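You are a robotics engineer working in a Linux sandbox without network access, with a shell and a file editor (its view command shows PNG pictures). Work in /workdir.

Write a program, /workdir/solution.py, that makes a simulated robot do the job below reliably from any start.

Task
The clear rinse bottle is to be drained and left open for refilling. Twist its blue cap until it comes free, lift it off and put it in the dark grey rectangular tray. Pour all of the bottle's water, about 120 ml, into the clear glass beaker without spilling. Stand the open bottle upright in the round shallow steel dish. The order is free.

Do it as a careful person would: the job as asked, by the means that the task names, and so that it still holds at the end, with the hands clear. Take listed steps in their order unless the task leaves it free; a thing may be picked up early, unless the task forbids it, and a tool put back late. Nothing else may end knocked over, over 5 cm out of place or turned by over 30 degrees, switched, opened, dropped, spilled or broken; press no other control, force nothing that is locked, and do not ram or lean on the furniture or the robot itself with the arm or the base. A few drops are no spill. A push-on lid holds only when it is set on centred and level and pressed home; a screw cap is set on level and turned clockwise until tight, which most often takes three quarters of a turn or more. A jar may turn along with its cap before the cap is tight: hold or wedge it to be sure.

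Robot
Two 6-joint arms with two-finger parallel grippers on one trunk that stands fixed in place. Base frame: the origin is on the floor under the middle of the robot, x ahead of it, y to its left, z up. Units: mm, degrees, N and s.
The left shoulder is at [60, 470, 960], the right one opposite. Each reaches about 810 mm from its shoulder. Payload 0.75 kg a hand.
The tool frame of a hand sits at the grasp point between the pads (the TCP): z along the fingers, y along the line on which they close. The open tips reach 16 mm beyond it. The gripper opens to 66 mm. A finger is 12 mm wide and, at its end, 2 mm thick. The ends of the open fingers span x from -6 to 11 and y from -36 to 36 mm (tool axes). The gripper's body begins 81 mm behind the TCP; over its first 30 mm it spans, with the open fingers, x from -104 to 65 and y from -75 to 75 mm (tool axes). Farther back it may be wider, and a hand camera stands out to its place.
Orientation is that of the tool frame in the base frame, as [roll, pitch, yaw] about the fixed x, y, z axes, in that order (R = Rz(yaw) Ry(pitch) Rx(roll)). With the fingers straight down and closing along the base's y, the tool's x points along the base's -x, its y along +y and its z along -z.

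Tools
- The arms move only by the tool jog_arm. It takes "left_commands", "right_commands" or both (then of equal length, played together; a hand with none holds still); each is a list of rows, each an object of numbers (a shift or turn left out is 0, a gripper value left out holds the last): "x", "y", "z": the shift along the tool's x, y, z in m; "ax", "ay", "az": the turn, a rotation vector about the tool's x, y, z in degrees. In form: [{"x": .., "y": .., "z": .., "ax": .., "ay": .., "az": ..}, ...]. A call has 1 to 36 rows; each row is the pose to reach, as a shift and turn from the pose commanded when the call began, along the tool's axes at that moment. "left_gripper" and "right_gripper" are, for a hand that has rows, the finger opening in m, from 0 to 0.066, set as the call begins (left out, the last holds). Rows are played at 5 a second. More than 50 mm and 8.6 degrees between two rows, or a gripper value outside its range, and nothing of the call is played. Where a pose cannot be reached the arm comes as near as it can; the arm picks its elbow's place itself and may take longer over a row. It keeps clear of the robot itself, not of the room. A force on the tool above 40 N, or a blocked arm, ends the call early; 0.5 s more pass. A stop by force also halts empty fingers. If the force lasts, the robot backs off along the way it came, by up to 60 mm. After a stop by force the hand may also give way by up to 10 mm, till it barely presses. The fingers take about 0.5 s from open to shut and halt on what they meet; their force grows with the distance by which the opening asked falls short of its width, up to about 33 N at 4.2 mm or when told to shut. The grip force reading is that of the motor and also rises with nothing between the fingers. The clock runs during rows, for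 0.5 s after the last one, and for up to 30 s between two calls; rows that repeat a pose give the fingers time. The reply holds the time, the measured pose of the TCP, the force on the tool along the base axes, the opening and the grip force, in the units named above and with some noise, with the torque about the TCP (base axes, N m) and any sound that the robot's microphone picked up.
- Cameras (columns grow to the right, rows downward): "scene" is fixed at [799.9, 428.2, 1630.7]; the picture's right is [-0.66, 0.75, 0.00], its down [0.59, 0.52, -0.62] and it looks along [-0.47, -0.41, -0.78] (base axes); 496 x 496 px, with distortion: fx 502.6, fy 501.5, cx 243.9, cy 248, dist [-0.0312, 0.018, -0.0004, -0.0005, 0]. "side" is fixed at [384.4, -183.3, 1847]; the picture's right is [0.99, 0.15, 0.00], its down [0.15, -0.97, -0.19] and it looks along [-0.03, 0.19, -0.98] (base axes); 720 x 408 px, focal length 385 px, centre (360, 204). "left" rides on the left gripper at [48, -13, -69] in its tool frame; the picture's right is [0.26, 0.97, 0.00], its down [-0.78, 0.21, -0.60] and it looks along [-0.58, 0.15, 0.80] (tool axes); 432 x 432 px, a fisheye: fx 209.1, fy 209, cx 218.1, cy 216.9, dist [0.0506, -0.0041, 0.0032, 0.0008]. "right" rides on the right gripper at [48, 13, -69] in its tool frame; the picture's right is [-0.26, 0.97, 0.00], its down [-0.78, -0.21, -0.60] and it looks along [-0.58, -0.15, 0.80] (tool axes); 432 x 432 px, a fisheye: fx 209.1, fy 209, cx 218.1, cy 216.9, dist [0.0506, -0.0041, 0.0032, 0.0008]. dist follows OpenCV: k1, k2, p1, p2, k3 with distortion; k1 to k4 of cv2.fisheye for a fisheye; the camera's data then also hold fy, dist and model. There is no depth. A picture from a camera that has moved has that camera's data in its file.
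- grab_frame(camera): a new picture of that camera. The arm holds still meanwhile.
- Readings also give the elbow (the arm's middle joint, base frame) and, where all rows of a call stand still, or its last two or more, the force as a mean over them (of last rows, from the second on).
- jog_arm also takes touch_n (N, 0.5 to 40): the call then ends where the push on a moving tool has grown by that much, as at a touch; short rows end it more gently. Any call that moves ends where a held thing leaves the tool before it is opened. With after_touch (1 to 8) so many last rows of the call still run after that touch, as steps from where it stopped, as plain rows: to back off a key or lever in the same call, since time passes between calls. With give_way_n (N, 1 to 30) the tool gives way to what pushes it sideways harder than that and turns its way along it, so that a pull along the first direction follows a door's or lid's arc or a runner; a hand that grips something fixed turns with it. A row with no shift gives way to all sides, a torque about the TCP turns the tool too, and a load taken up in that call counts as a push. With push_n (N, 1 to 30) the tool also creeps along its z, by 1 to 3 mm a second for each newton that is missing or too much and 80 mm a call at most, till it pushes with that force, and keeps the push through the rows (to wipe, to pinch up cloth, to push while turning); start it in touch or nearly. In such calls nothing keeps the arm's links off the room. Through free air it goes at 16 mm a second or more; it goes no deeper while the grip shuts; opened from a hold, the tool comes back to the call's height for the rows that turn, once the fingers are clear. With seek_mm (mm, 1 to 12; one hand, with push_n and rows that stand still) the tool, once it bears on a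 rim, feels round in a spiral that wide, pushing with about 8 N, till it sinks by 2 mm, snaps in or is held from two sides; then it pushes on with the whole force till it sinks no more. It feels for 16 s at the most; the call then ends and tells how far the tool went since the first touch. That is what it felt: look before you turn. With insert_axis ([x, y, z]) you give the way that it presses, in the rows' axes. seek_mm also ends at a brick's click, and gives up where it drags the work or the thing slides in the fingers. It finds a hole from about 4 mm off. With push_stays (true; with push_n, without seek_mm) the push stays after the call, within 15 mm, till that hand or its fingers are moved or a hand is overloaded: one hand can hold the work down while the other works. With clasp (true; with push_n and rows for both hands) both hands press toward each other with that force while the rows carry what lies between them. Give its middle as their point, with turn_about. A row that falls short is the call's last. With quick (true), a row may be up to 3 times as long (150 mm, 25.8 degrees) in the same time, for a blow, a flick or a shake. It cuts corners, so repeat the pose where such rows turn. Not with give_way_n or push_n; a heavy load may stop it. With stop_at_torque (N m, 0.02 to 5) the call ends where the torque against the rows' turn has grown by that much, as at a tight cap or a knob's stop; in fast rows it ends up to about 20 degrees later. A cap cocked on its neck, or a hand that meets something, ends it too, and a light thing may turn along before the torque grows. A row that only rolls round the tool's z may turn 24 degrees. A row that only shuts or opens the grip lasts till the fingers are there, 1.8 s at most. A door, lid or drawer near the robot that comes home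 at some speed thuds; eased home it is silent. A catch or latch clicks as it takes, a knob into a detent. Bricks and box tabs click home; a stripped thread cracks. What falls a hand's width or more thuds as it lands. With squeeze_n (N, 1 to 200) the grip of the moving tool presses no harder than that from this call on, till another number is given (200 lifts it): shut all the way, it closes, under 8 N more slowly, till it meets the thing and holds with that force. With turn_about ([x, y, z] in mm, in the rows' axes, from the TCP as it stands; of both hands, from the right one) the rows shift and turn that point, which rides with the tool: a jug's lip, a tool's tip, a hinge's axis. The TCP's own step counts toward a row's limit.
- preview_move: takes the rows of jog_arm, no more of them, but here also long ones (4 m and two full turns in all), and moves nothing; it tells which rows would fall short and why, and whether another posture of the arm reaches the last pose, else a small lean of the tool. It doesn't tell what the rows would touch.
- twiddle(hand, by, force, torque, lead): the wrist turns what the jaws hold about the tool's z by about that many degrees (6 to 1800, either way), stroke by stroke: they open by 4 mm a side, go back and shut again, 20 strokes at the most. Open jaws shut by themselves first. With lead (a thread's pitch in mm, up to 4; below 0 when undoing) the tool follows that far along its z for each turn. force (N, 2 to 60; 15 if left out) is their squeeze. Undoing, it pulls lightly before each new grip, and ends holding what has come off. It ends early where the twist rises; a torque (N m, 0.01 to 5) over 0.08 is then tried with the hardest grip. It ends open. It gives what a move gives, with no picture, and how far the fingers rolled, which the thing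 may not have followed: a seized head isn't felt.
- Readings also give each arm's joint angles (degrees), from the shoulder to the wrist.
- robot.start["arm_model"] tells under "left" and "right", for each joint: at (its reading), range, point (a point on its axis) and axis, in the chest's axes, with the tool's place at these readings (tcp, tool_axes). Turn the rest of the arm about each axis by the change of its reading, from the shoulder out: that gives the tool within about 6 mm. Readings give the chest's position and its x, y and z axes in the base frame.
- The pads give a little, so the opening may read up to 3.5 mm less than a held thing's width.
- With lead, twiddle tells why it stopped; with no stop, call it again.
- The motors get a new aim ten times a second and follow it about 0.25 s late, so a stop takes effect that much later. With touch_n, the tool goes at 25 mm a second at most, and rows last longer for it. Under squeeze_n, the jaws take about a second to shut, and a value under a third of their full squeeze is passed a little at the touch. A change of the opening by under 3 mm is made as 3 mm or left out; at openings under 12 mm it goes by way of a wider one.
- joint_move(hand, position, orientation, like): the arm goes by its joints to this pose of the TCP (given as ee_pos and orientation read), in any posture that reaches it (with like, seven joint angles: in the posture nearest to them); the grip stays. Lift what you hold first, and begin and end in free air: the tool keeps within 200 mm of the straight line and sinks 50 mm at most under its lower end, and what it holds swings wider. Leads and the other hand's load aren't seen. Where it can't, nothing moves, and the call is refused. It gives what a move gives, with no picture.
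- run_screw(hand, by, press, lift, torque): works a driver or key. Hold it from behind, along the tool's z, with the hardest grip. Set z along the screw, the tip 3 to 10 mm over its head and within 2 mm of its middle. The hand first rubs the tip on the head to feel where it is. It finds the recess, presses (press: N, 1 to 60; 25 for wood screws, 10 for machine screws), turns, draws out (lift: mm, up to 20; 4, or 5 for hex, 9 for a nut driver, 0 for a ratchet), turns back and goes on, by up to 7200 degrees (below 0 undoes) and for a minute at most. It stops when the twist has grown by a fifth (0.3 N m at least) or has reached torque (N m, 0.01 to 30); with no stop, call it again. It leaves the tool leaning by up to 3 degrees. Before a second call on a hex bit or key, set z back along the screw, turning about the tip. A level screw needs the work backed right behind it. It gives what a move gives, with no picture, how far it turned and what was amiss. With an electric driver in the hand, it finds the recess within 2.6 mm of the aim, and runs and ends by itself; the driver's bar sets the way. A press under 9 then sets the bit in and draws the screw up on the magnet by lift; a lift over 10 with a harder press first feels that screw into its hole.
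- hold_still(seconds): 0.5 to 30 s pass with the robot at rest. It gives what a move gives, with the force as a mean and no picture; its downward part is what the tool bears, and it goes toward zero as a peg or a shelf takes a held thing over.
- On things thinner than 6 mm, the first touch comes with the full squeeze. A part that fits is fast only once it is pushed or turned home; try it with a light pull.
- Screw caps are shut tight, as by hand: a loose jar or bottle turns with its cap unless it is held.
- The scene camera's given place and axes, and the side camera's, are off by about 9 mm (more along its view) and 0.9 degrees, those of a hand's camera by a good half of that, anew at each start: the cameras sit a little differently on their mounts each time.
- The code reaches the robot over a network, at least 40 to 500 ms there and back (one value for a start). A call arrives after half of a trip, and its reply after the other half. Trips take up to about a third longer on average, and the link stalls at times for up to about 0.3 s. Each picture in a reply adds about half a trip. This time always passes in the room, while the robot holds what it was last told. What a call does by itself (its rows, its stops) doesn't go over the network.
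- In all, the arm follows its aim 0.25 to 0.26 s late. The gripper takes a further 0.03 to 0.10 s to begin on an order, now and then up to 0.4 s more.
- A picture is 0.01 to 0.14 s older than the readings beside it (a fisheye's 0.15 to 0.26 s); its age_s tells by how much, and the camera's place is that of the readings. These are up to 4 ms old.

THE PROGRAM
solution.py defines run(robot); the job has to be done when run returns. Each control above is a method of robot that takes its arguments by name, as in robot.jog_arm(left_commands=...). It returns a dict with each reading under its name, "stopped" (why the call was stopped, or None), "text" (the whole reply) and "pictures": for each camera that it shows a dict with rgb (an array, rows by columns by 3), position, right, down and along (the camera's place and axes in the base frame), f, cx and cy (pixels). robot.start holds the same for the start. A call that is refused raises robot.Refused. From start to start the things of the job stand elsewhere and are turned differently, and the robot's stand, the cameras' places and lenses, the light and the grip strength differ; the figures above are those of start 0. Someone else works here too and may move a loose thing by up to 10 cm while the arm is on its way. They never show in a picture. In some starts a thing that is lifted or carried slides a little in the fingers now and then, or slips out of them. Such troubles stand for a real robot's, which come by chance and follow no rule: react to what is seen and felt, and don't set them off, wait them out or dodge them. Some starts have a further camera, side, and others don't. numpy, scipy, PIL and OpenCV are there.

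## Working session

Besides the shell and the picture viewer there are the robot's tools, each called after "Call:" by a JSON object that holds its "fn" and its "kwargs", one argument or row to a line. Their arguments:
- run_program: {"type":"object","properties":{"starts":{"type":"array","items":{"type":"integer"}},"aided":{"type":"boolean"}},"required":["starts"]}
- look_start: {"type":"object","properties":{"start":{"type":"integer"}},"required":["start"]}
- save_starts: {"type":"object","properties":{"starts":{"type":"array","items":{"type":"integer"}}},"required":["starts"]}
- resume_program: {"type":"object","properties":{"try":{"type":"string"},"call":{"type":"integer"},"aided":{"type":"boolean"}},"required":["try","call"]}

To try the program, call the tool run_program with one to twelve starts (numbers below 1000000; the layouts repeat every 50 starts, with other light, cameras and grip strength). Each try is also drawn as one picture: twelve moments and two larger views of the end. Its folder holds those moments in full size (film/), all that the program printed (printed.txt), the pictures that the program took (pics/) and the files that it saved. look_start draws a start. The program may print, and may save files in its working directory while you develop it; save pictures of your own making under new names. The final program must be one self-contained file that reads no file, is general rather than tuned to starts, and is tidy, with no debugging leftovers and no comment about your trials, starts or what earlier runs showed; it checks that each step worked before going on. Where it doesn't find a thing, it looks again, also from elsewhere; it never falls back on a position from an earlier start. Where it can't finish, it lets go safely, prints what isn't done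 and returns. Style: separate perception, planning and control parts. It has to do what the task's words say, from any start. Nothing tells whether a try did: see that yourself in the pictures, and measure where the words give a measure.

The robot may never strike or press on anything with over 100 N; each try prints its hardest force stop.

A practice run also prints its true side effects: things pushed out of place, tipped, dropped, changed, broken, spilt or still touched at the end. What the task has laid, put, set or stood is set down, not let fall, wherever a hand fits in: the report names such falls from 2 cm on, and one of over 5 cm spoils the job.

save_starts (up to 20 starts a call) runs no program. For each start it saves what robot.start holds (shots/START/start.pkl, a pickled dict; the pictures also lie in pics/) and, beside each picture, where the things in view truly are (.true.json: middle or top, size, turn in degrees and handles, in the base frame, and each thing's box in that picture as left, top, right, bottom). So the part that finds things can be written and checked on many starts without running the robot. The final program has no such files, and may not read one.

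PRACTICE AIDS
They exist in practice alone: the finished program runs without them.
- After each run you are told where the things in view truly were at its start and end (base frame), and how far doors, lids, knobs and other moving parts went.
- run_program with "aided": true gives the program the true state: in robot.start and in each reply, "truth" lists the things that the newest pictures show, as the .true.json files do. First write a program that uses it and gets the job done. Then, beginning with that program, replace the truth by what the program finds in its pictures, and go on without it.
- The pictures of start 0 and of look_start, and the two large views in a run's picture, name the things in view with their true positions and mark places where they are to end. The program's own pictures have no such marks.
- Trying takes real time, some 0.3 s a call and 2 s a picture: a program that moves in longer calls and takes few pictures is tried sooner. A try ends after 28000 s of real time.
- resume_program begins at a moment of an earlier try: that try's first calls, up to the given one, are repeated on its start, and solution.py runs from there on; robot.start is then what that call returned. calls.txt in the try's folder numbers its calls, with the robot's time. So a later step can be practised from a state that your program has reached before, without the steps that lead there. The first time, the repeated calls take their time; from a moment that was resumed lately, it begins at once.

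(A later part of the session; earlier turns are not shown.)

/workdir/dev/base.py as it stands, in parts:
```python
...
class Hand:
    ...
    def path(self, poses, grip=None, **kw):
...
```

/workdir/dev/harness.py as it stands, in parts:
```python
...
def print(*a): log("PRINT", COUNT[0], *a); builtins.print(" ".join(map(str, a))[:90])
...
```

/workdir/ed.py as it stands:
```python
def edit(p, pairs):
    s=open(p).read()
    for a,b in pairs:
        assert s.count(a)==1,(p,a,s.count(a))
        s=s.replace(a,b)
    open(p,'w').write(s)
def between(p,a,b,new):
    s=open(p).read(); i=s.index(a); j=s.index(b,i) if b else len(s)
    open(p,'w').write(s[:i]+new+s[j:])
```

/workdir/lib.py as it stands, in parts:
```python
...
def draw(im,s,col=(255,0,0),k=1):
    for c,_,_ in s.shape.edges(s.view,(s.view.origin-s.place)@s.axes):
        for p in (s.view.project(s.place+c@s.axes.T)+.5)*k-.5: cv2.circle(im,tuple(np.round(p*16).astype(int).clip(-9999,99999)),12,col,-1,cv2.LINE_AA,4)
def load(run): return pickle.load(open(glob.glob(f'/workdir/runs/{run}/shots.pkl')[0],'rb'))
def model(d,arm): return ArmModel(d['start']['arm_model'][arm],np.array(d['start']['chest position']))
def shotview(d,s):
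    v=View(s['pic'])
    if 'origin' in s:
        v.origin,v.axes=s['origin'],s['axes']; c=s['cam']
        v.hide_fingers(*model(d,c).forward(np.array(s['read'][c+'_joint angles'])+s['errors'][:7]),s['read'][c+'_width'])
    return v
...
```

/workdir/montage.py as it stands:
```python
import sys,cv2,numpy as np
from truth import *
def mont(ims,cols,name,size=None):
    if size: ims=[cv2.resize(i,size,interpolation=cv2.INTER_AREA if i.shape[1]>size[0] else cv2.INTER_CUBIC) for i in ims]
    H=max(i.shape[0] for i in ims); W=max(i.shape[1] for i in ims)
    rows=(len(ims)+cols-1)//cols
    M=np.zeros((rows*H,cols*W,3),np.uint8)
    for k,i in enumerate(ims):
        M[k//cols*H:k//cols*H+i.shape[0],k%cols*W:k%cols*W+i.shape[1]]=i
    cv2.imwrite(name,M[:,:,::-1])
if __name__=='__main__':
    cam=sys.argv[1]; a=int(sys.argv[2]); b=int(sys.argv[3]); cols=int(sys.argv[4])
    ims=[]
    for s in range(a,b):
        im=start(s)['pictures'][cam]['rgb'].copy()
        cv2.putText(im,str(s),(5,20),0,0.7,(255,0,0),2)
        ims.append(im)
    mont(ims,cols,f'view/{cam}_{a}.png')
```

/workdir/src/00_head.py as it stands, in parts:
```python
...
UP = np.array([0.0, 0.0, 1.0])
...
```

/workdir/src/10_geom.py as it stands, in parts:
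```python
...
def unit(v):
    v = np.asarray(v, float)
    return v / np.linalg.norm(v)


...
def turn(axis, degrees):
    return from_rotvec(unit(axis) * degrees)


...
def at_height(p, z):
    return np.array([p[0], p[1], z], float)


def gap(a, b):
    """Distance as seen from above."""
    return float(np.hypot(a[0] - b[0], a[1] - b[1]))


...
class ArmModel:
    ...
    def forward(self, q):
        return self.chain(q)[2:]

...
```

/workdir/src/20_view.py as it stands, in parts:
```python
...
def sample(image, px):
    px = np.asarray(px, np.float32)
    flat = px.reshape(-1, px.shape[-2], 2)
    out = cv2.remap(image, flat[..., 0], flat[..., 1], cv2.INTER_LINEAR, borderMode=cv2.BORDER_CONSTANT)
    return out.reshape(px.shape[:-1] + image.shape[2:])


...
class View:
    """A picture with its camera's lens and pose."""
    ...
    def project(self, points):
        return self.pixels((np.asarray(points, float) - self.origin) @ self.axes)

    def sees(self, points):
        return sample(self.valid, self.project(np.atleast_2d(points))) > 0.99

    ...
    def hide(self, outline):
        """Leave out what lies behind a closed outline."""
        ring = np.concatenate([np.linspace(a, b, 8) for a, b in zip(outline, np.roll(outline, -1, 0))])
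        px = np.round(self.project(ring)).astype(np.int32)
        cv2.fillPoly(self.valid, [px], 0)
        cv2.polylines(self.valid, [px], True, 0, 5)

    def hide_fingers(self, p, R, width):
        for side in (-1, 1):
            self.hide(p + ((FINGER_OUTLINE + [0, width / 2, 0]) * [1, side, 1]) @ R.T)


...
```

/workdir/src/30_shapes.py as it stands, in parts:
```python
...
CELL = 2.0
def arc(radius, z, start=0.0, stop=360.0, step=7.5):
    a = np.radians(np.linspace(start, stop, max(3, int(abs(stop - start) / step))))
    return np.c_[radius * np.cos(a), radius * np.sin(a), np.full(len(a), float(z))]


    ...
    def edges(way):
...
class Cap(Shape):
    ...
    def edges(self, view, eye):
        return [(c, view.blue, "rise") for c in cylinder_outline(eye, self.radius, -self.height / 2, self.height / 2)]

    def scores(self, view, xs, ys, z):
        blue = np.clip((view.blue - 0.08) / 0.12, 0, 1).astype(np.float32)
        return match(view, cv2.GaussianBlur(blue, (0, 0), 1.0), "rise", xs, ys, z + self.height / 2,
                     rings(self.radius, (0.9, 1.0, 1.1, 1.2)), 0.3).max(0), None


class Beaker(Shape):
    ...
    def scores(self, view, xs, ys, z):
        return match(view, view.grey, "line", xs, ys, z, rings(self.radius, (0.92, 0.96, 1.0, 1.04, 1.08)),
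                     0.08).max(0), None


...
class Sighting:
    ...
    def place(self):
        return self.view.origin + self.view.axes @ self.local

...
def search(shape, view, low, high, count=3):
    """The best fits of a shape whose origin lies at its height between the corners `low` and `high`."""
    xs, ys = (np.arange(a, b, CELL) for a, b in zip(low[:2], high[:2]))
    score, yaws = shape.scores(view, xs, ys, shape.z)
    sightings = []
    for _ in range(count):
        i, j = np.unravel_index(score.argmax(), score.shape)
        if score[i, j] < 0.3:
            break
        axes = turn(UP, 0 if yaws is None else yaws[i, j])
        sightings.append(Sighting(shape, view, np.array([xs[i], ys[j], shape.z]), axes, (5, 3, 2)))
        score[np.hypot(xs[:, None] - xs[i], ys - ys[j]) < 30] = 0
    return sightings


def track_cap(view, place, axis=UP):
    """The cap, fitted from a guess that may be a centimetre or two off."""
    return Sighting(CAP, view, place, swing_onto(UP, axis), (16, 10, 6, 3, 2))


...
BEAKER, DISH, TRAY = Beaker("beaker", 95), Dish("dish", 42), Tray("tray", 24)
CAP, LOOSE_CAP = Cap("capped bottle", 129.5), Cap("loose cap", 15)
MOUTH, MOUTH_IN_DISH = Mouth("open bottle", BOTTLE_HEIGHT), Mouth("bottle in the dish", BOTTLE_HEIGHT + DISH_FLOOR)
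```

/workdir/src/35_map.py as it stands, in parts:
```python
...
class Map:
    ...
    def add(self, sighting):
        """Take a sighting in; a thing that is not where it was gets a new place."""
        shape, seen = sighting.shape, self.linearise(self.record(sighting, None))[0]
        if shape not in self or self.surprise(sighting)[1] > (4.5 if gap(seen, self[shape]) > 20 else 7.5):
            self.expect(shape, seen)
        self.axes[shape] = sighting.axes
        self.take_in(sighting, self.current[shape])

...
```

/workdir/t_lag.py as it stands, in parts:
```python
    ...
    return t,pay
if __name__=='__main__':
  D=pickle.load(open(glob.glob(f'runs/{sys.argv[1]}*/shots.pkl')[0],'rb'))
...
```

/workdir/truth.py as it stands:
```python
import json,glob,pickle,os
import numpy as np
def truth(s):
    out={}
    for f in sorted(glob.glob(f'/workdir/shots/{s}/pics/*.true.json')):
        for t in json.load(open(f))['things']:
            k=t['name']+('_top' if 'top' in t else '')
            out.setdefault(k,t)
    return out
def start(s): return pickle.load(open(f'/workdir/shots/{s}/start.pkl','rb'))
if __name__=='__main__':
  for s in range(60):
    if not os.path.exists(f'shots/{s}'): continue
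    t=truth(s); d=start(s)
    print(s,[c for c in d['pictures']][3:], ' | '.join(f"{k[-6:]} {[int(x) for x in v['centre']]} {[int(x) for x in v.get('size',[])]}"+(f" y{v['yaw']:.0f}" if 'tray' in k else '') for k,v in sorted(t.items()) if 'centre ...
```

View /workdir/view/a.png

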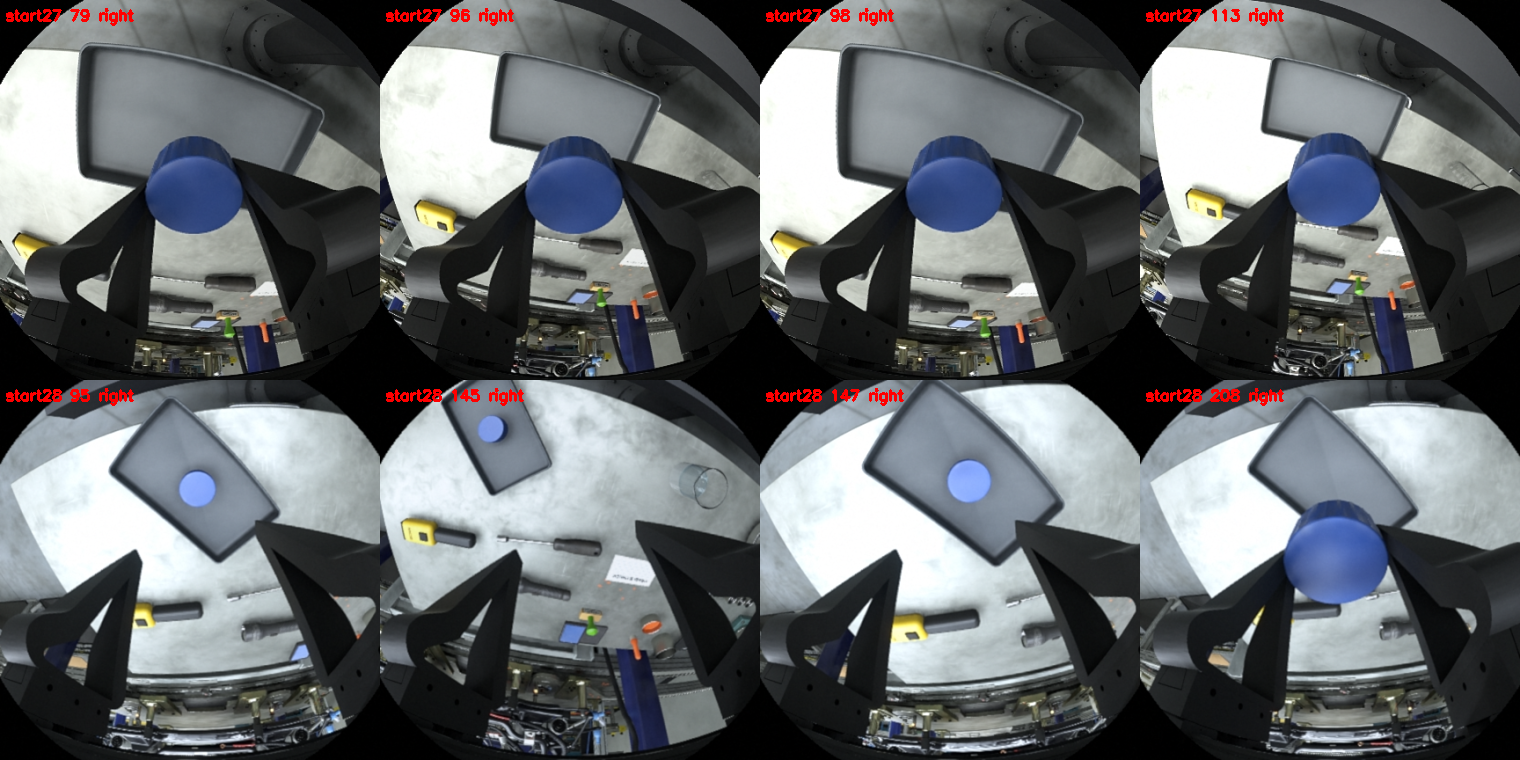

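```bash
cd /workdir; cat > t_dbg.py <<'E'
from lib import *
import sys
run=sys.argv[1]; shape=globals()[sys.argv[2]]; d=load(run); ims=[]
TN={'held cap': 'cap', 'capped bottle': 'cap', 'bottle in the dish': 'lab bottle', 'loose cap': 'cap', 'open bottle': 'lab bottle', 'beaker': 'lab beaker', 'dish': 'steel parts dish', 'tray': 'cap tray'}
for n in map(int,sys.argv[3:]):
    s=[s for s in d['shots'] if s['n']==n][0]; v=shotview(d,s); c=np.array(s['truth'][TN[shape.name]]['centre'],float)
    if s['cam']=='right' and 35<s['read']['right_width']<52:
        p,R=model(d,'right').forward(np.array(s['read']['right_joint angles'])+s['errors'][:7]); cap=track_cap(v,p+R@[2,0,9],-R[:,2])
        for z in (-13,0,13): v.hide(cap.place+arc(24,z,step=30)@cap.axes.T)
    f=search(shape,v,c[:2]-125,c[:2]+125)
    xs,ys=(np.arange(a,b,CELL) for a,b in zip(c[:2]-125,c[:2]+125))
    print(n,'score',shape.scores(v,xs,ys,shape.z)[0].max(),'cam',v.origin-c,[(x.place-at_height(c,shape.z),round(x.quality,2),round(x.shown,2)) for x in f])
    im=cv2.resize(v.rgb,None,fx=2,fy=2).copy()
    for x,col in zip(f,((255,0,0),(0,255,0),(255,255,0))): draw(im,x,col,2)
    ims.append(im[:500,100:800])
mont(ims,2,'view/a.png')
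E
python3 t_dbg.py 024_start28 LOOSE_CAP 95 145 147 199; python3 t_dbg.py 024_start27 TRAY 79 96 98 113
```

```text
95 score 0.5385158 cam [-54.8   0.3 259.3] [(array([-131.1, -127.2,    5.3]), np.float64(0.08), np.float64(1.0)), (array([-133.2,  -93.9,    4.6]), np.float64(0.01), np.float64(1.0)), (array([ -52.8, -101.4,  -16.9]), np.float64(0.17), np.float64(1.0))]
145 score 0.41315055 cam [  9.8 130.1 347.1] [(array([ -8.2, -21.6,  17.9]), np.float64(1.0), np.float64(1.0)), (array([-49., -85.,  -0.]), np.float64(0.0), np.float64(1.0)), (array([33., 71., -0.]), np.float64(0.0), np.float64(1.0))]
147 score 0.47706252 cam [-44.1 -15.9 215.6] [(array([-129.2, -122.6,    6.1]), np.float64(0.05), np.float64(0.85)), (array([-53.8, -89.4,   4.6]), np.float64(0.16), np.float64(1.0)), (array([-123.8,  -74.3,   -0. ]), np.float64(0.01), np.float64(0.81))]
199 score 0.5470867 cam [-45.8 -14.1 215.7] [(array([-8.5, -9. ,  3.7]), np.float64(1.0), np.float64(1.0)), (array([-123., -125.,   -0.]), np.float64(0.0), np.float64(1.0)), (array([71.,  9., -0.]), np.float64(0.0), np.float64(0.95))]
79 score 0.41527832 cam [-56.3 -23.2 163.7] [(array([-7.1, -1.8,  1.7]), np.float64(0.6), np.float64(0.65)), (array([-127.2,  -38.1,    0.8]), np.float64(0.54), np.float64(0.43)), (array([-123.1,  100.7,   -2.2]), np.float64(0.27), np.float64(0.43))]
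96 score 0.37125018 cam [-59.  -23.  259.1] [(array([-6.7, -4.6,  0.3]), np.float64(1.0), np.float64(0.74)), (array([-130.9,   -8.3,    0.7]), np.float64(0.52), np.float64(0.63)), (array([-126.5,  -82.9,   -2.8]), np.float64(0.56), np.float64(0.54))]
98 score 0.39375547 cam [-60.6 -24.1 163.5] [(array([-130.3,  -39.3,    1.4]), np.float64(0.48), np.float64(0.46)), (array([-7.8, -5.6,  1.9]), np.float64(0.6), np.float64(0.65)), (array([-126.1,  114.6,   -0.5]), np.float64(0.26), np.float64(0.46))]
113 score 0.35632205 cam [-60.1 -22.2 308.8] [(array([-51.2, -46.2,   9.3]), np.float64(0.52), np.float64(0.8)), (array([-60.5,  40.7,   0.7]), np.float64(0.42), np.float64(0.8)), (array([-101.5,   -5. ,   -0.1]), np.float64(0.35), np.float64(0.91))]
```

View /workdir/view/a.png

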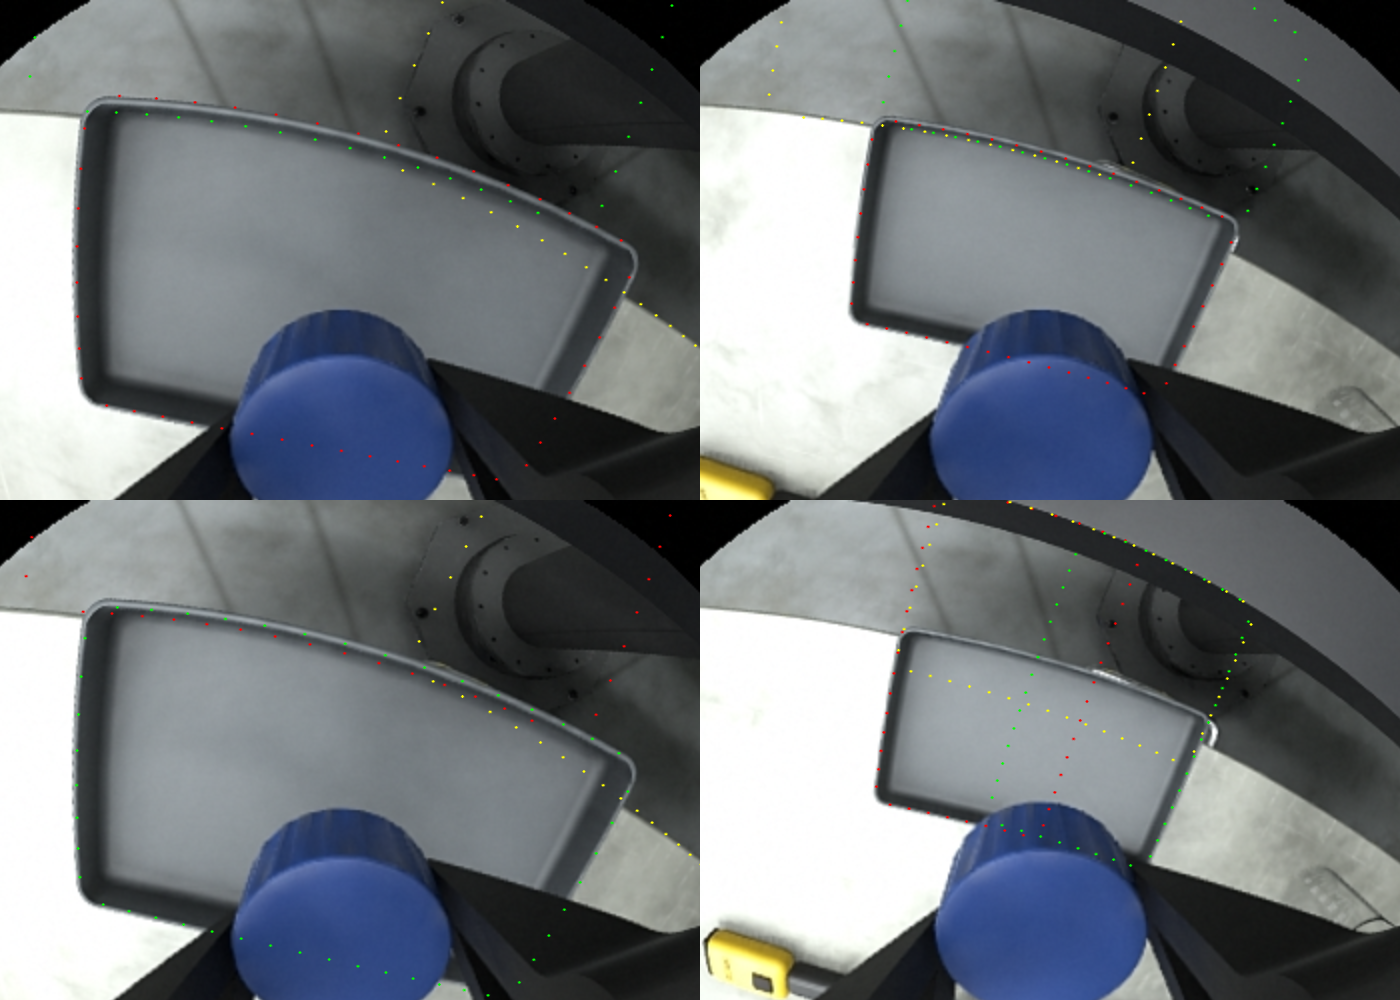

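```bash
cd /workdir; cat > t_set.py <<'E'
# build a test set of hand-camera pictures with truth
from lib import *
out=[]; seen=set()
for r in sorted(glob.glob('runs/0[12][0-9]_start*'))[::-1]:
    try: d=pickle.load(open(r+'/shots.pkl','rb'))
    except Exception: continue
    st=r.split('start')[1]
    if not d['shots'] or 'errors' not in d['shots'][0] or st in seen or len(d['shots'])<15: continue
    seen.add(st); last={}
    for s in d['shots']:
        if s['mount'] is None: continue
        key=(s['cam'],tuple(np.round(s['origin']/12)))
        if key in last: continue
        last[key]=1
        c=s['cam']; p,R=model(d,c).forward(np.array(s['read'][c+'_joint angles'])+s['errors'][:7])
        out.append(dict(run=r[5:],n=s['n'],cam=c,pic=s['pic'],origin=s['origin'],axes=s['axes'],pose=(p,R),width=s['read'][c+'_width'],truth=s['truth'],final=d['shots'][-1]['truth'],step=s['step'],lw=s['read']['left_width']))
print(len(out),sorted(map(int,seen))); pickle.dump(out,open('set.pkl','wb'))
E
python3 t_set.py; python3 - <<'E'
import pickle
S=pickle.load(open('/workdir/set.pkl','rb')); print(S[30]['truth'])
E
grep -n "PRINT\|seen.*dish" runs/024_start22/log.txt | cut -c1-150
```

```text
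36:PRINT 26 survey: the dish was not found
65:  seen 48 dish [522.3 459.5 821.7] q0.62 shown1.00 sur 0.1 inf NEW -> [522.3 459.4 822. ] err [4.3 1.4]
68:  seen 50 dish [530.3 463.8 827.9] q0.66 shown1.00 sur 1.5 1.5  -> [531.  464.  822.1] err [13.  6.]
311:  seen 168 bottle in the dish [528.5 460.7 929.7] q0.93 shown1.00 sur 0.1 inf NEW -> [528.4 460.7 930. ] err [ 9.4 -0.3]
312:  seen 168 dish [527.3 455.9 820. ] q0.62 shown1.00 sur 0.2 0.4  -> [527.4 456.7 822. ] err [ 9.4 -1.3]
313:PRINT 168 Done: the cap is in the tray, the water in the beaker and the open bottle in the dish.Traceback (most recent call last):
  File "/workdir/t_set.py", line 11, in <module>
    if s['mount'] is None: continue
       ~^^^^^^^^^
KeyError: 'mount'
Traceback (most recent call last):
  File "<stdin>", line 2, in <module>
FileNotFoundError: [Errno 2] No such file or directory: '/workdir/set.pkl'
```

```bash
cd /workdir; sed -i "s/if s\['mount'\] is None/if s.get('mount') is None/" t_set.py; python3 t_set.py; python3 - <<'E'
import pickle
S=pickle.load(open('/workdir/set.pkl','rb')); print(S[30]['truth'])
E
python3 t_dbg.py 024_start22 DISH 48 50 168 18
```

```text
726 [0, 1, 2, 3, 4, 5, 6, 7, 8, 9, 10, 11, 12, 13, 14, 15, 16, 17, 18, 19, 20, 21, 22, 23, 24, 25, 26, 27, 28, 29]
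{'lab bottle': {'name': 'lab bottle', 'centre': [355.0, 43.0, 848.0], 'size': [70.0, 70.0, 136.0], 'yaw': -156.0, 'tilt': 0, 'foot_top_z': [780.0, 916.0]}, 'cap': {'name': 'cap', 'centre': [355.0, 43.0, 909.0], 'size': [47.0, 47.0, 26.0], 'yaw': -156.0, 'tilt': 0, 'foot_top_z': [896.0, 922.0]}, 'lab beaker': {'name': 'lab beaker', 'centre': [312.0, -71.0, 827.0], 'size': [75.0, 71.0, 95.0], 'yaw': 104.0, 'tilt': 0, 'foot_top_z': [780.0, 875.0]}, 'steel parts dish': {'name': 'steel parts dish', 'centre': [342.0, 274.0, 801.0], 'size': [150.0, 146.0, 42.0], 'yaw': 137.0, 'tilt': 0, 'foot_top_z': [780.0, 822.0]}, 'cap tray': {'name': 'cap tray', 'centre': [324.0, -441.0, 792.0], 'size': [220.0, 130.0, 25.0], 'yaw': -143.0, 'tilt': 0, 'foot_top_z': [780.0, 805.0]}}
48 score 0.7171314 cam [-94.8 -71.3 332.6] [(array([ 4.7,  1.8, -1.7]), np.float64(0.55), np.float64(1.0))]
50 score 0.70916116 cam [-50.   -9.6 295.2] [(array([ 5.3,  0.2, 11.9]), np.float64(0.67), np.float64(1.0))]
168 score 0.56595004 cam [-90.   -6.8 319.9] [(array([ 9.3, -2.1, -1.2]), np.float64(0.55), np.float64(1.0))]
18 score 0.3806644 cam [-241.6 -305.   345.2] [(array([ 3.3, 10.8, 10.1]), np.float64(0.71), np.float64(0.38))]
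```

View /workdir/view/a.png

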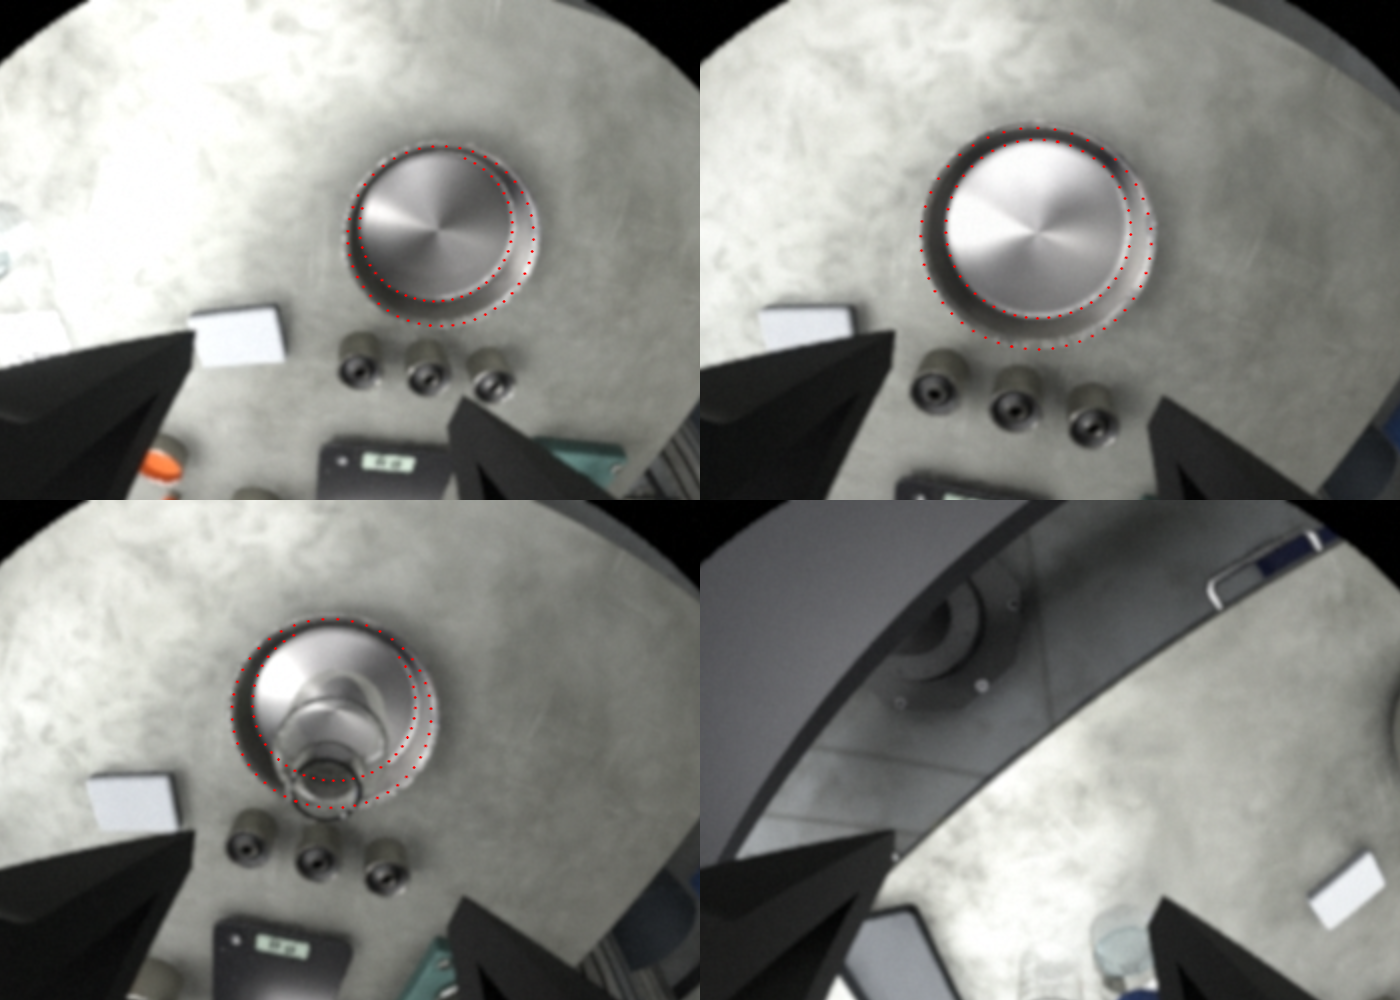

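```bash
cd /workdir; cat > t_eval.py <<'E'
# t_eval.py SHAPE : true / false candidates on the picture set
from lib import *
import os
from multiprocessing import Pool
cv2.setNumThreads(1)
if os.path.exists('dev/try.py'): exec(open('dev/try.py').read())
TN={'capped bottle': 'cap', 'bottle in the dish': 'lab bottle', 'loose cap': 'cap', 'open bottle': 'lab bottle', 'beaker': 'lab beaker', 'dish': 'steel parts dish', 'tray': 'cap tray'}
S=pickle.load(open('set.pkl','rb')); shape=globals()[sys.argv[1]]
def view(s):
    v=View(s['pic']); v.origin,v.axes=s['origin'],s['axes']; v.hide_fingers(*s['pose'],s['width'])
    if s['cam']=='right' and 35<s['width']<52:
        p,R=s['pose']; cap=track_cap(v,p+R@[2,0,9],-R[:,2])
        for z in (-13,0,13): v.hide(cap.place+arc(24,z,step=30)@cap.axes.T)
    return v
def one(i):
    s=S[i]; t=s['truth'].get(TN[shape.name]) or s['final'].get(TN[shape.name])
    if not t or 'centre' not in t: return None
    if s['origin'][2]<shape.z+60: return None
    c=at_height(t['centre'],shape.z); ok=True
    if shape in(CAP,LOOSE_CAP): ok=abs(t['centre'][2]-shape.z)<6
    if shape in (MOUTH,MOUTH_IN_DISH): ok=abs(t['foot_top_z'][1]-shape.z)<4 and s['truth']['cap']['centre'][2]<850
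    if shape is TRAY and s['cam']=='left' or shape is DISH and s['cam']=='right' : return None
    v=view(s); low,high=np.maximum([190,-640],v.origin[:2]-360),np.minimum([740,640],v.origin[:2]+360)
    A=turn(UP,t['yaw']); way=v.origin-c
    pts=np.vstack([e[0] for e in shape.edges(v,way@A)]); shown=v.sees(c+pts@A.T).mean()
    vis=ok and shown>shape.least+0.05 and np.linalg.norm(way)<450 and unit(way)[2]>shape.steepness+0.02
    T=None; F=[]
    for x in search(shape,v,low,high):
        w=v.origin-x.place
        if not(np.linalg.norm(w)<480 and unit(w)[2]>shape.steepness and x.shown>shape.least and abs(x.place[2]-shape.z)<30): continue
        row=(x.quality,getattr(x,'score',0),x.place-c,x.shown)
        if ok and gap(x.place,c)<35:
            if T is None or row[0]>T[0]: T=row
        else: F.append(row)
    return dict(i=i,vis=vis,T=T,F=max(F,key=lambda r:r[0]) if F else None,dist=np.linalg.norm(way),way=unit(way))
if __name__=='__main__':
    with Pool(2) as P: R=[r for r in P.map(one,range(len(S))) if r]
    pickle.dump(R,open(f'view/ev_{sys.argv[1]}.pkl','wb'))
    V=[r for r in R if r['vis']]; q=np.array([r['T'][0] if r['T'] else 0 for r in V])
    print(shape.name,'pictures',len(R),'visible',len(V),'missed',(q==0).sum(),'below doubt',(q<=shape.doubt).sum(),'q pct',np.percentile(q[q>0],[1,5,10,50]).round(2).tolist())
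    nm=lambda r:S[r['i']]['run'].replace('_start','/')+':%d#%d'%(S[r['i']]['n'],r['i'])
    print(' worst true',[(nm(r),round(float(r['T'][0]),2) if r['T'] else 0) for r in sorted(V,key=lambda r:r['T'][0] if r['T'] else 0)[:14]])
    print(' best false',[(nm(r),round(float(r['F'][0]),2),round(float(r['F'][1]),2)) for r in sorted([r for r in R if r['F']],key=lambda r:-r['F'][0])[:8]])
    sc=[r['T'][1] for r in V if r['T']]; print(' true score pct',np.percentile(sc,[0,5,50]).round(2).tolist())
    e=np.array([(r['T'][2]@r['way'])/r['dist']*100 for r in V if r['T']]); print(' along-ray err % mean',e.mean().round(2),'sd',e.std().round(2))
E
python3 - <<'E'
import sys; sys.path.insert(0,'/workdir')
from ed import *
edit('/workdir/src/30_shapes.py',[("""        score[np.hypot(xs[:, None] - xs[i], ys - ys[j]) < 30] = 0""","""        sightings[-1].score = score[i, j]
        score[np.hypot(xs[:, None] - xs[i], ys - ys[j]) < 30] = 0""")])
E
export OMP_NUM_THREADS=1; for s in TRAY DISH LOOSE_CAP; do ( time python3 t_eval.py $s ) 2>&1 | grep -v "^$\|user\|sys"; done
```

```text
tray pictures 421 visible 233 missed 7 below doubt 18 q pct [0.63, 0.76, 0.85, 0.98]
 worst true [('024/28:89#41', 0), ('024/27:6#66', 0), ('024/27:15#70', 0), ('024/27:88#82', 0), ('024/27:94#85', 0), ('024/27:117#88', 0), ('024/27:140#91', 0), ('024/27:98#86', 0.49), ('024/27:79#80', 0.6), ('023/8:182#334', 0.63), ('013/5:75#719', 0.64), ('023/8:180#333', 0.68), ('024/24:81#153', 0.69), ('014/1:89#674', 0.7)]
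 best false [('016/3:111#584', 0.85, 0.44), ('022/7:38#469', 0.83, 0.48), ('022/11:13#506', 0.82, 0.36), ('024/18:95#275', 0.81, 0.41), ('022/11:81#517', 0.81, 0.41), ('017/10:77#563', 0.8, 0.4), ('023/13:81#433', 0.8, 0.44), ('017/10:83#564', 0.8, 0.44)]
 true score pct [0.35, 0.46, 0.56]
 along-ray err % mean 0.76 sd 1.88
real	1m29.812s
dish pictures 297 visible 97 missed 0 below doubt 8 q pct [0.48, 0.58, 0.62, 0.76]
 worst true [('013/5:126#725', 0.46), ('023/8:5#306', 0.48), ('024/18:146#280', 0.54), ('024/22:168#188', 0.55), ('017/6:7#532', 0.56), ('024/19:147#255', 0.58), ('014/4:7#611', 0.58), ('024/22:20#165', 0.6), ('024/22:50#171', 0.61), ('022/23:148#498', 0.62), ('024/21:5#189', 0.63), ('014/9:7#588', 0.63), ('013/5:7#705', 0.64), ('022/7:125#476', 0.64)]
 best false [('017/10:128#567', 0.33, 0.38), ('023/8:232#338', 0.32, 0.32)]
 true score pct [0.48, 0.55, 0.69]
 along-ray err % mean 0.45 sd 1.66
real	0m51.654s
loose cap pictures 726 visible 62 missed 4 below doubt 4 q pct [0.9, 0.91, 0.91, 0.96]
 worst true [('024/28:95#43', 0), ('024/28:141#46', 0), ('024/28:147#49', 0), ('024/28:155#53', 0), ('023/16:114#390', 0.9), ('024/27:179#94', 0.9), ('023/8:182#334', 0.9), ('023/16:104#388', 0.91), ('023/12:89#454', 0.91), ('023/16:112#389', 0.91), ('024/22:128#185', 0.91), ('022/11:81#517', 0.91), ('024/28:225#62', 0.92), ('024/24:88#155', 0.92)]
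 best false [('022/23:9#478', 0.6, 0.33), ('014/1:22#665', 0.55, 0.31), ('024/21:81#210', 0.55, 0.62), ('024/22:16#163', 0.45, 0.36), ('023/13:23#424', 0.38, 0.31), ('023/17:62#356', 0.36, 0.31), ('016/3:23#576', 0.35, 0.32), ('024/21:23#197', 0.34, 0.33)]
 true score pct [0.34, 0.6, 0.76]
 along-ray err % mean 3.17 sd 2.32
real	1m2.474s
```

```bash
cd /workdir; cat > t_show.py <<'E'
import sys; A=sys.argv[:]; exec(open('t_eval.py').read().split("def one")[0])
ims=[]
for i in map(int,A[2:]):
    s=S[i]; v=view(s); low,high=np.maximum([190,-640],v.origin[:2]-360),np.minimum([740,640],v.origin[:2]+360)
    im=v.rgb.copy(); f=search(shape,v,low,high)
    for x,col in zip(f,((255,0,0),(0,255,0),(255,255,0))): draw(im,x,col,1)
    im=im[:300].copy(); cv2.putText(im,f"{i} "+' '.join('%.2f'%x.quality for x in f),(5,290),0,0.6,(0,255,255),2); ims.append(im)
mont(ims,4,'view/a.png')
E
python3 t_show.py TRAY 584 469 506 275 41 66 70 82 334 719 153 674
```

```text
(no output)
```

View /workdir/view/a.png

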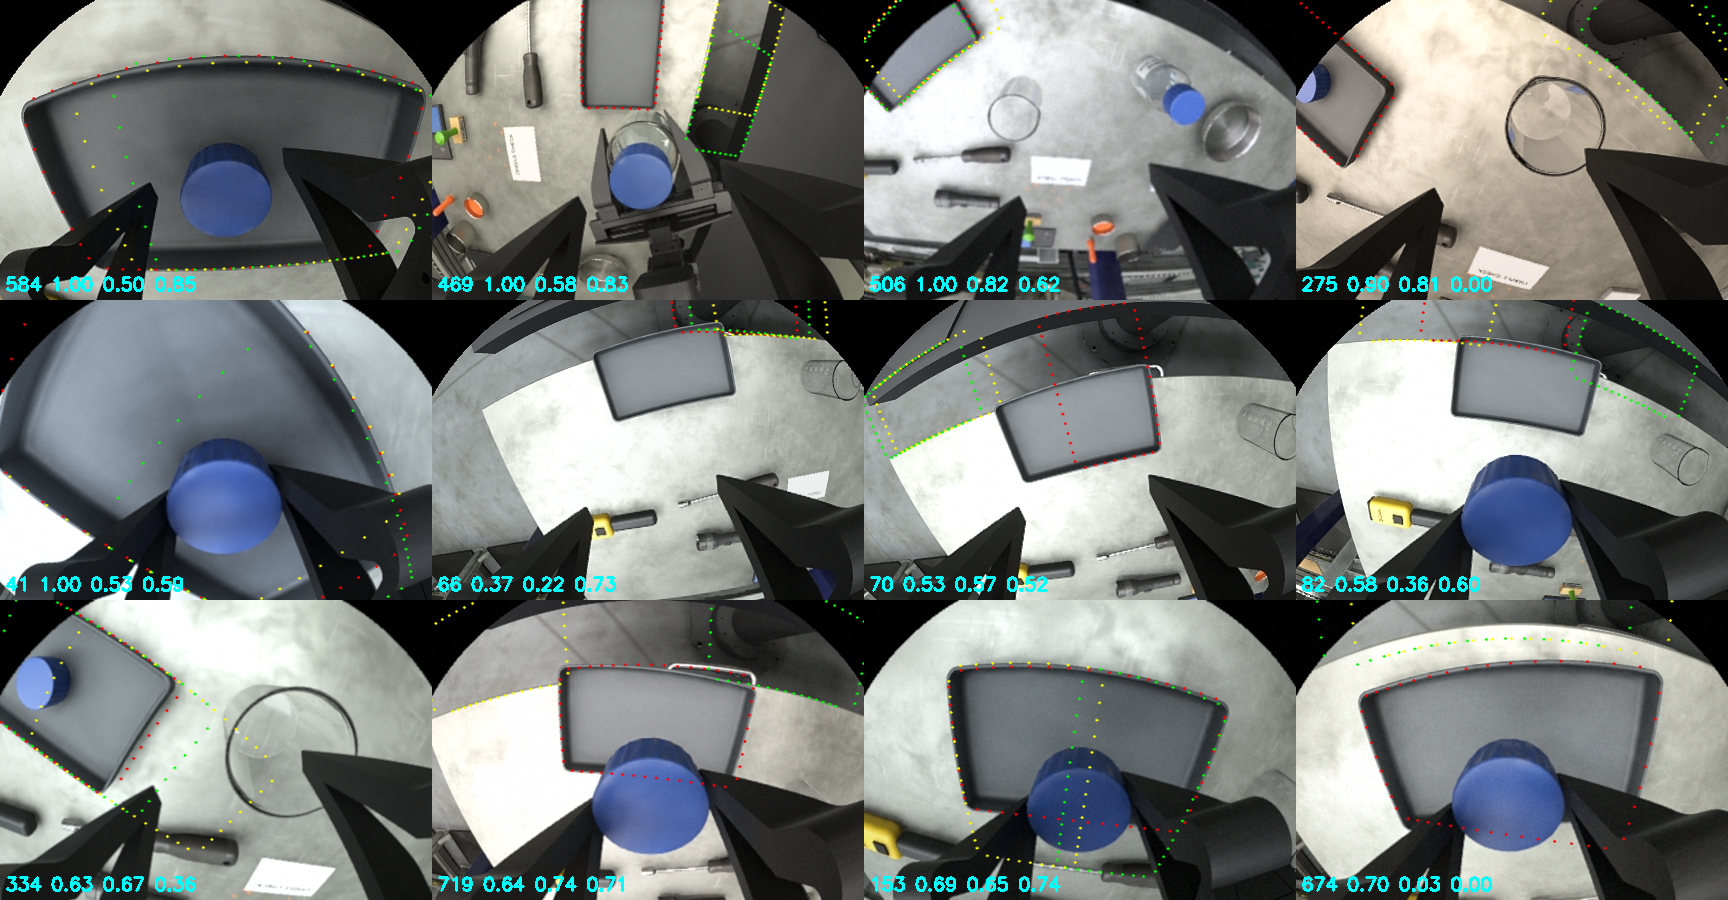

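```bash
cd /workdir; cp -r src old/src_ctx6b; python3 - <<'E'
from lib import *
from truth import truth
m=[]
for n in range(60):
    t=truth(n).get('cap tray')
    if t and 'centre' in t:
        y=np.radians(t['yaw']); m.append((t['centre'][0]-110*abs(np.cos(y))-65*abs(np.sin(y)),n))
print(sorted(m)[:8])
# colour: cap top, cap wall, tray floor, picture median
S=pickle.load(open('set.pkl','rb')); rows={}
for s in S:
    if s['cam']!='right' or s['truth'].get('cap',{}).get('centre',[0,0,999])[2]>805 or s['width']<60: continue
    v=View(s['pic']); v.origin,v.axes=s['origin'],s['axes']; v.hide_fingers(*s['pose'],s['width'])
    c=np.array(s['truth']['cap']['centre'],float); T=s['truth']['cap tray']
    if not(150<np.linalg.norm(c-v.origin)<330 and v.sees(c)[0]) or s['run'] in rows: continue
    im=v.rgb.astype(np.float32); A=turn(UP,T['yaw'])
    g=lambda P:np.median(sample(im,v.project(P)),0)
    ok=(v.valid>0)&(im.max(2)<245)&(im.min(2)>40)
    ratio=np.median(im[ok]/im[ok].mean(1,keepdims=True),0)
    rows[s['run']]=1; top,fl=g(c+arc(6,13)),g(at_height(T['centre'],784)+np.array([[x,y,0] for x in(-70,-55,55,70) for y in(-25,0,25)])@A.T)
    b=lambda c:(c[2]-c[:2].mean())
    print(s['run'][4:],top,fl,(ratio*100),'blue top %.0f floor %.0f | balanced %.0f %.0f | rel %.2f %.2f'%(b(top),b(fl),b(top/ratio),b(fl/ratio),b(top/ratio)/(top.mean()+15),b(fl/ratio)/(fl.mean()+15)))
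E
```

```text
[(np.float64(194.5761192318945), 11), (np.float64(197.03211738991465), 28), (np.float64(198.61842512128152), 49), (np.float64(223.1974743412729), 46), (np.float64(228.89679782769886), 45), (np.float64(242.92492117653865), 16), (np.float64(244.92132981113454), 48), (np.float64(249.55011996234913), 33)]
start28 [136.7 169.5 252.9] [137.5 149.2 162.9] [ 95.3 101.1 103.5] blue top 100 floor 20 | balanced 89 11 | rel 0.44 0.07
start25 [137.2 165.1 239.9] [146.4 150.9 154.5] [100.9 101.7  97.2] blue top 89 floor 6 | balanced 98 12 | rel 0.50 0.07
start24 [161.3 191.2 246. ] [71.6 77.2 79.8] [ 98.9 102.9  98.3] blue top 70 floor 5 | balanced 76 7 | rel 0.35 0.08
start22 [105.7 127.6 191.8] [105.7 109.9 115.1] [ 99.8 101.2  98.9] blue top 75 floor 7 | balanced 78 9 | rel 0.50 0.07
start20 [124.3 154.7 236.2] [134.5 142.7 153.8] [ 97.3 101.  101.6] blue top 97 floor 15 | balanced 92 12 | rel 0.49 0.07
start14 [121.5 142.5 203.3] [123.3 125.8 127.1] [100.9 101.5  97.5] blue top 71 floor 3 | balanced 78 7 | rel 0.46 0.05
start8 [132.6 163.2 235. ] [140.3 150.5 153.7] [ 98.6 102.9  98.5] blue top 87 floor 8 | balanced 92 12 | rel 0.48 0.07
start17 [155.7 168.3 224.4] [154.5 148.1 140.9] [107.3 101.5  91.1] blue top 62 floor -10 | balanced 91 10 | rel 0.46 0.06
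start16 [125.3 140.6 197.2] [119.3 118.4 118.4] [104.8 101.4  93.7] blue top 64 floor -0 | balanced 81 11 | rel 0.48 0.08
start15 [115.1 139.7 211.2] [117.3 121.  127.4] [100.7 100.8  98.3] blue top 84 floor 8 | balanced 88 11 | rel 0.52 0.08
start13 [129.9 141.9 198.5] [141.7 132.3 130.1] [108.8  99.5  91.6] blue top 63 floor -7 | balanced 86 10 | rel 0.50 0.07
start7 [123.6 146.1 203.6] [132.1 134.1 130. ] [104.  102.8  93.1] blue top 69 floor -3 | balanced 88 11 | rel 0.51 0.07
start23 [139.4 157.8 219.9] [142.2 140.8 141.7] [103.2 101.   95.8] blue top 71 floor 0 | balanced 84 9 | rel 0.45 0.06
start11 [136.9 165.2 251.8] [147.7 154.  164.7] [ 98.6 100.2 101. ] blue top 101 floor 14 | balanced 98 11 | rel 0.49 0.07
start10 [119.  141.1 207.5] [118.  123.9 129.9] [ 99.8 101.2  98.9] blue top 77 floor 9 | balanced 81 11 | rel 0.47 0.08
start3 [ 99.6 121.9 178.5] [109.2 112.6 112.7] [100.8 102.3  96.8] blue top 68 floor 2 | balanced 76 7 | rel 0.51 0.06
start9 [124.  152.5 229.9] [134.7 143.  151.8] [ 97.5 101.2 101. ] blue top 92 floor 13 | balanced 89 11 | rel 0.48 0.07
start4 [117.  144.6 214.8] [128.2 135.7 139.4] [ 99.4 101.8  98.9] blue top 84 floor 7 | balanced 87 10 | rel 0.50 0.07
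start2 [121.8 141.1 196.9] [128.7 128.7 124.4] [104.4 102.2  93.3] blue top 65 floor -4 | balanced 84 9 | rel 0.50 0.06
start1 [120.  143.  205.1] [127.8 131.8 133.1] [100.8 101.9  97.2] blue top 74 floor 3 | balanced 81 9 | rel 0.47 0.06
start0 [123.7 145.  201. ] [139.3 139.5 134.2] [104.5 102.5  93.1] blue top 67 floor -5 | balanced 86 9 | rel 0.50 0.06
start5 [139.7 161.  229.6] [150. 151. 153.] [101.7 100.8  97.4] blue top 79 floor 3 | balanced 87 8 | rel 0.45 0.05
```

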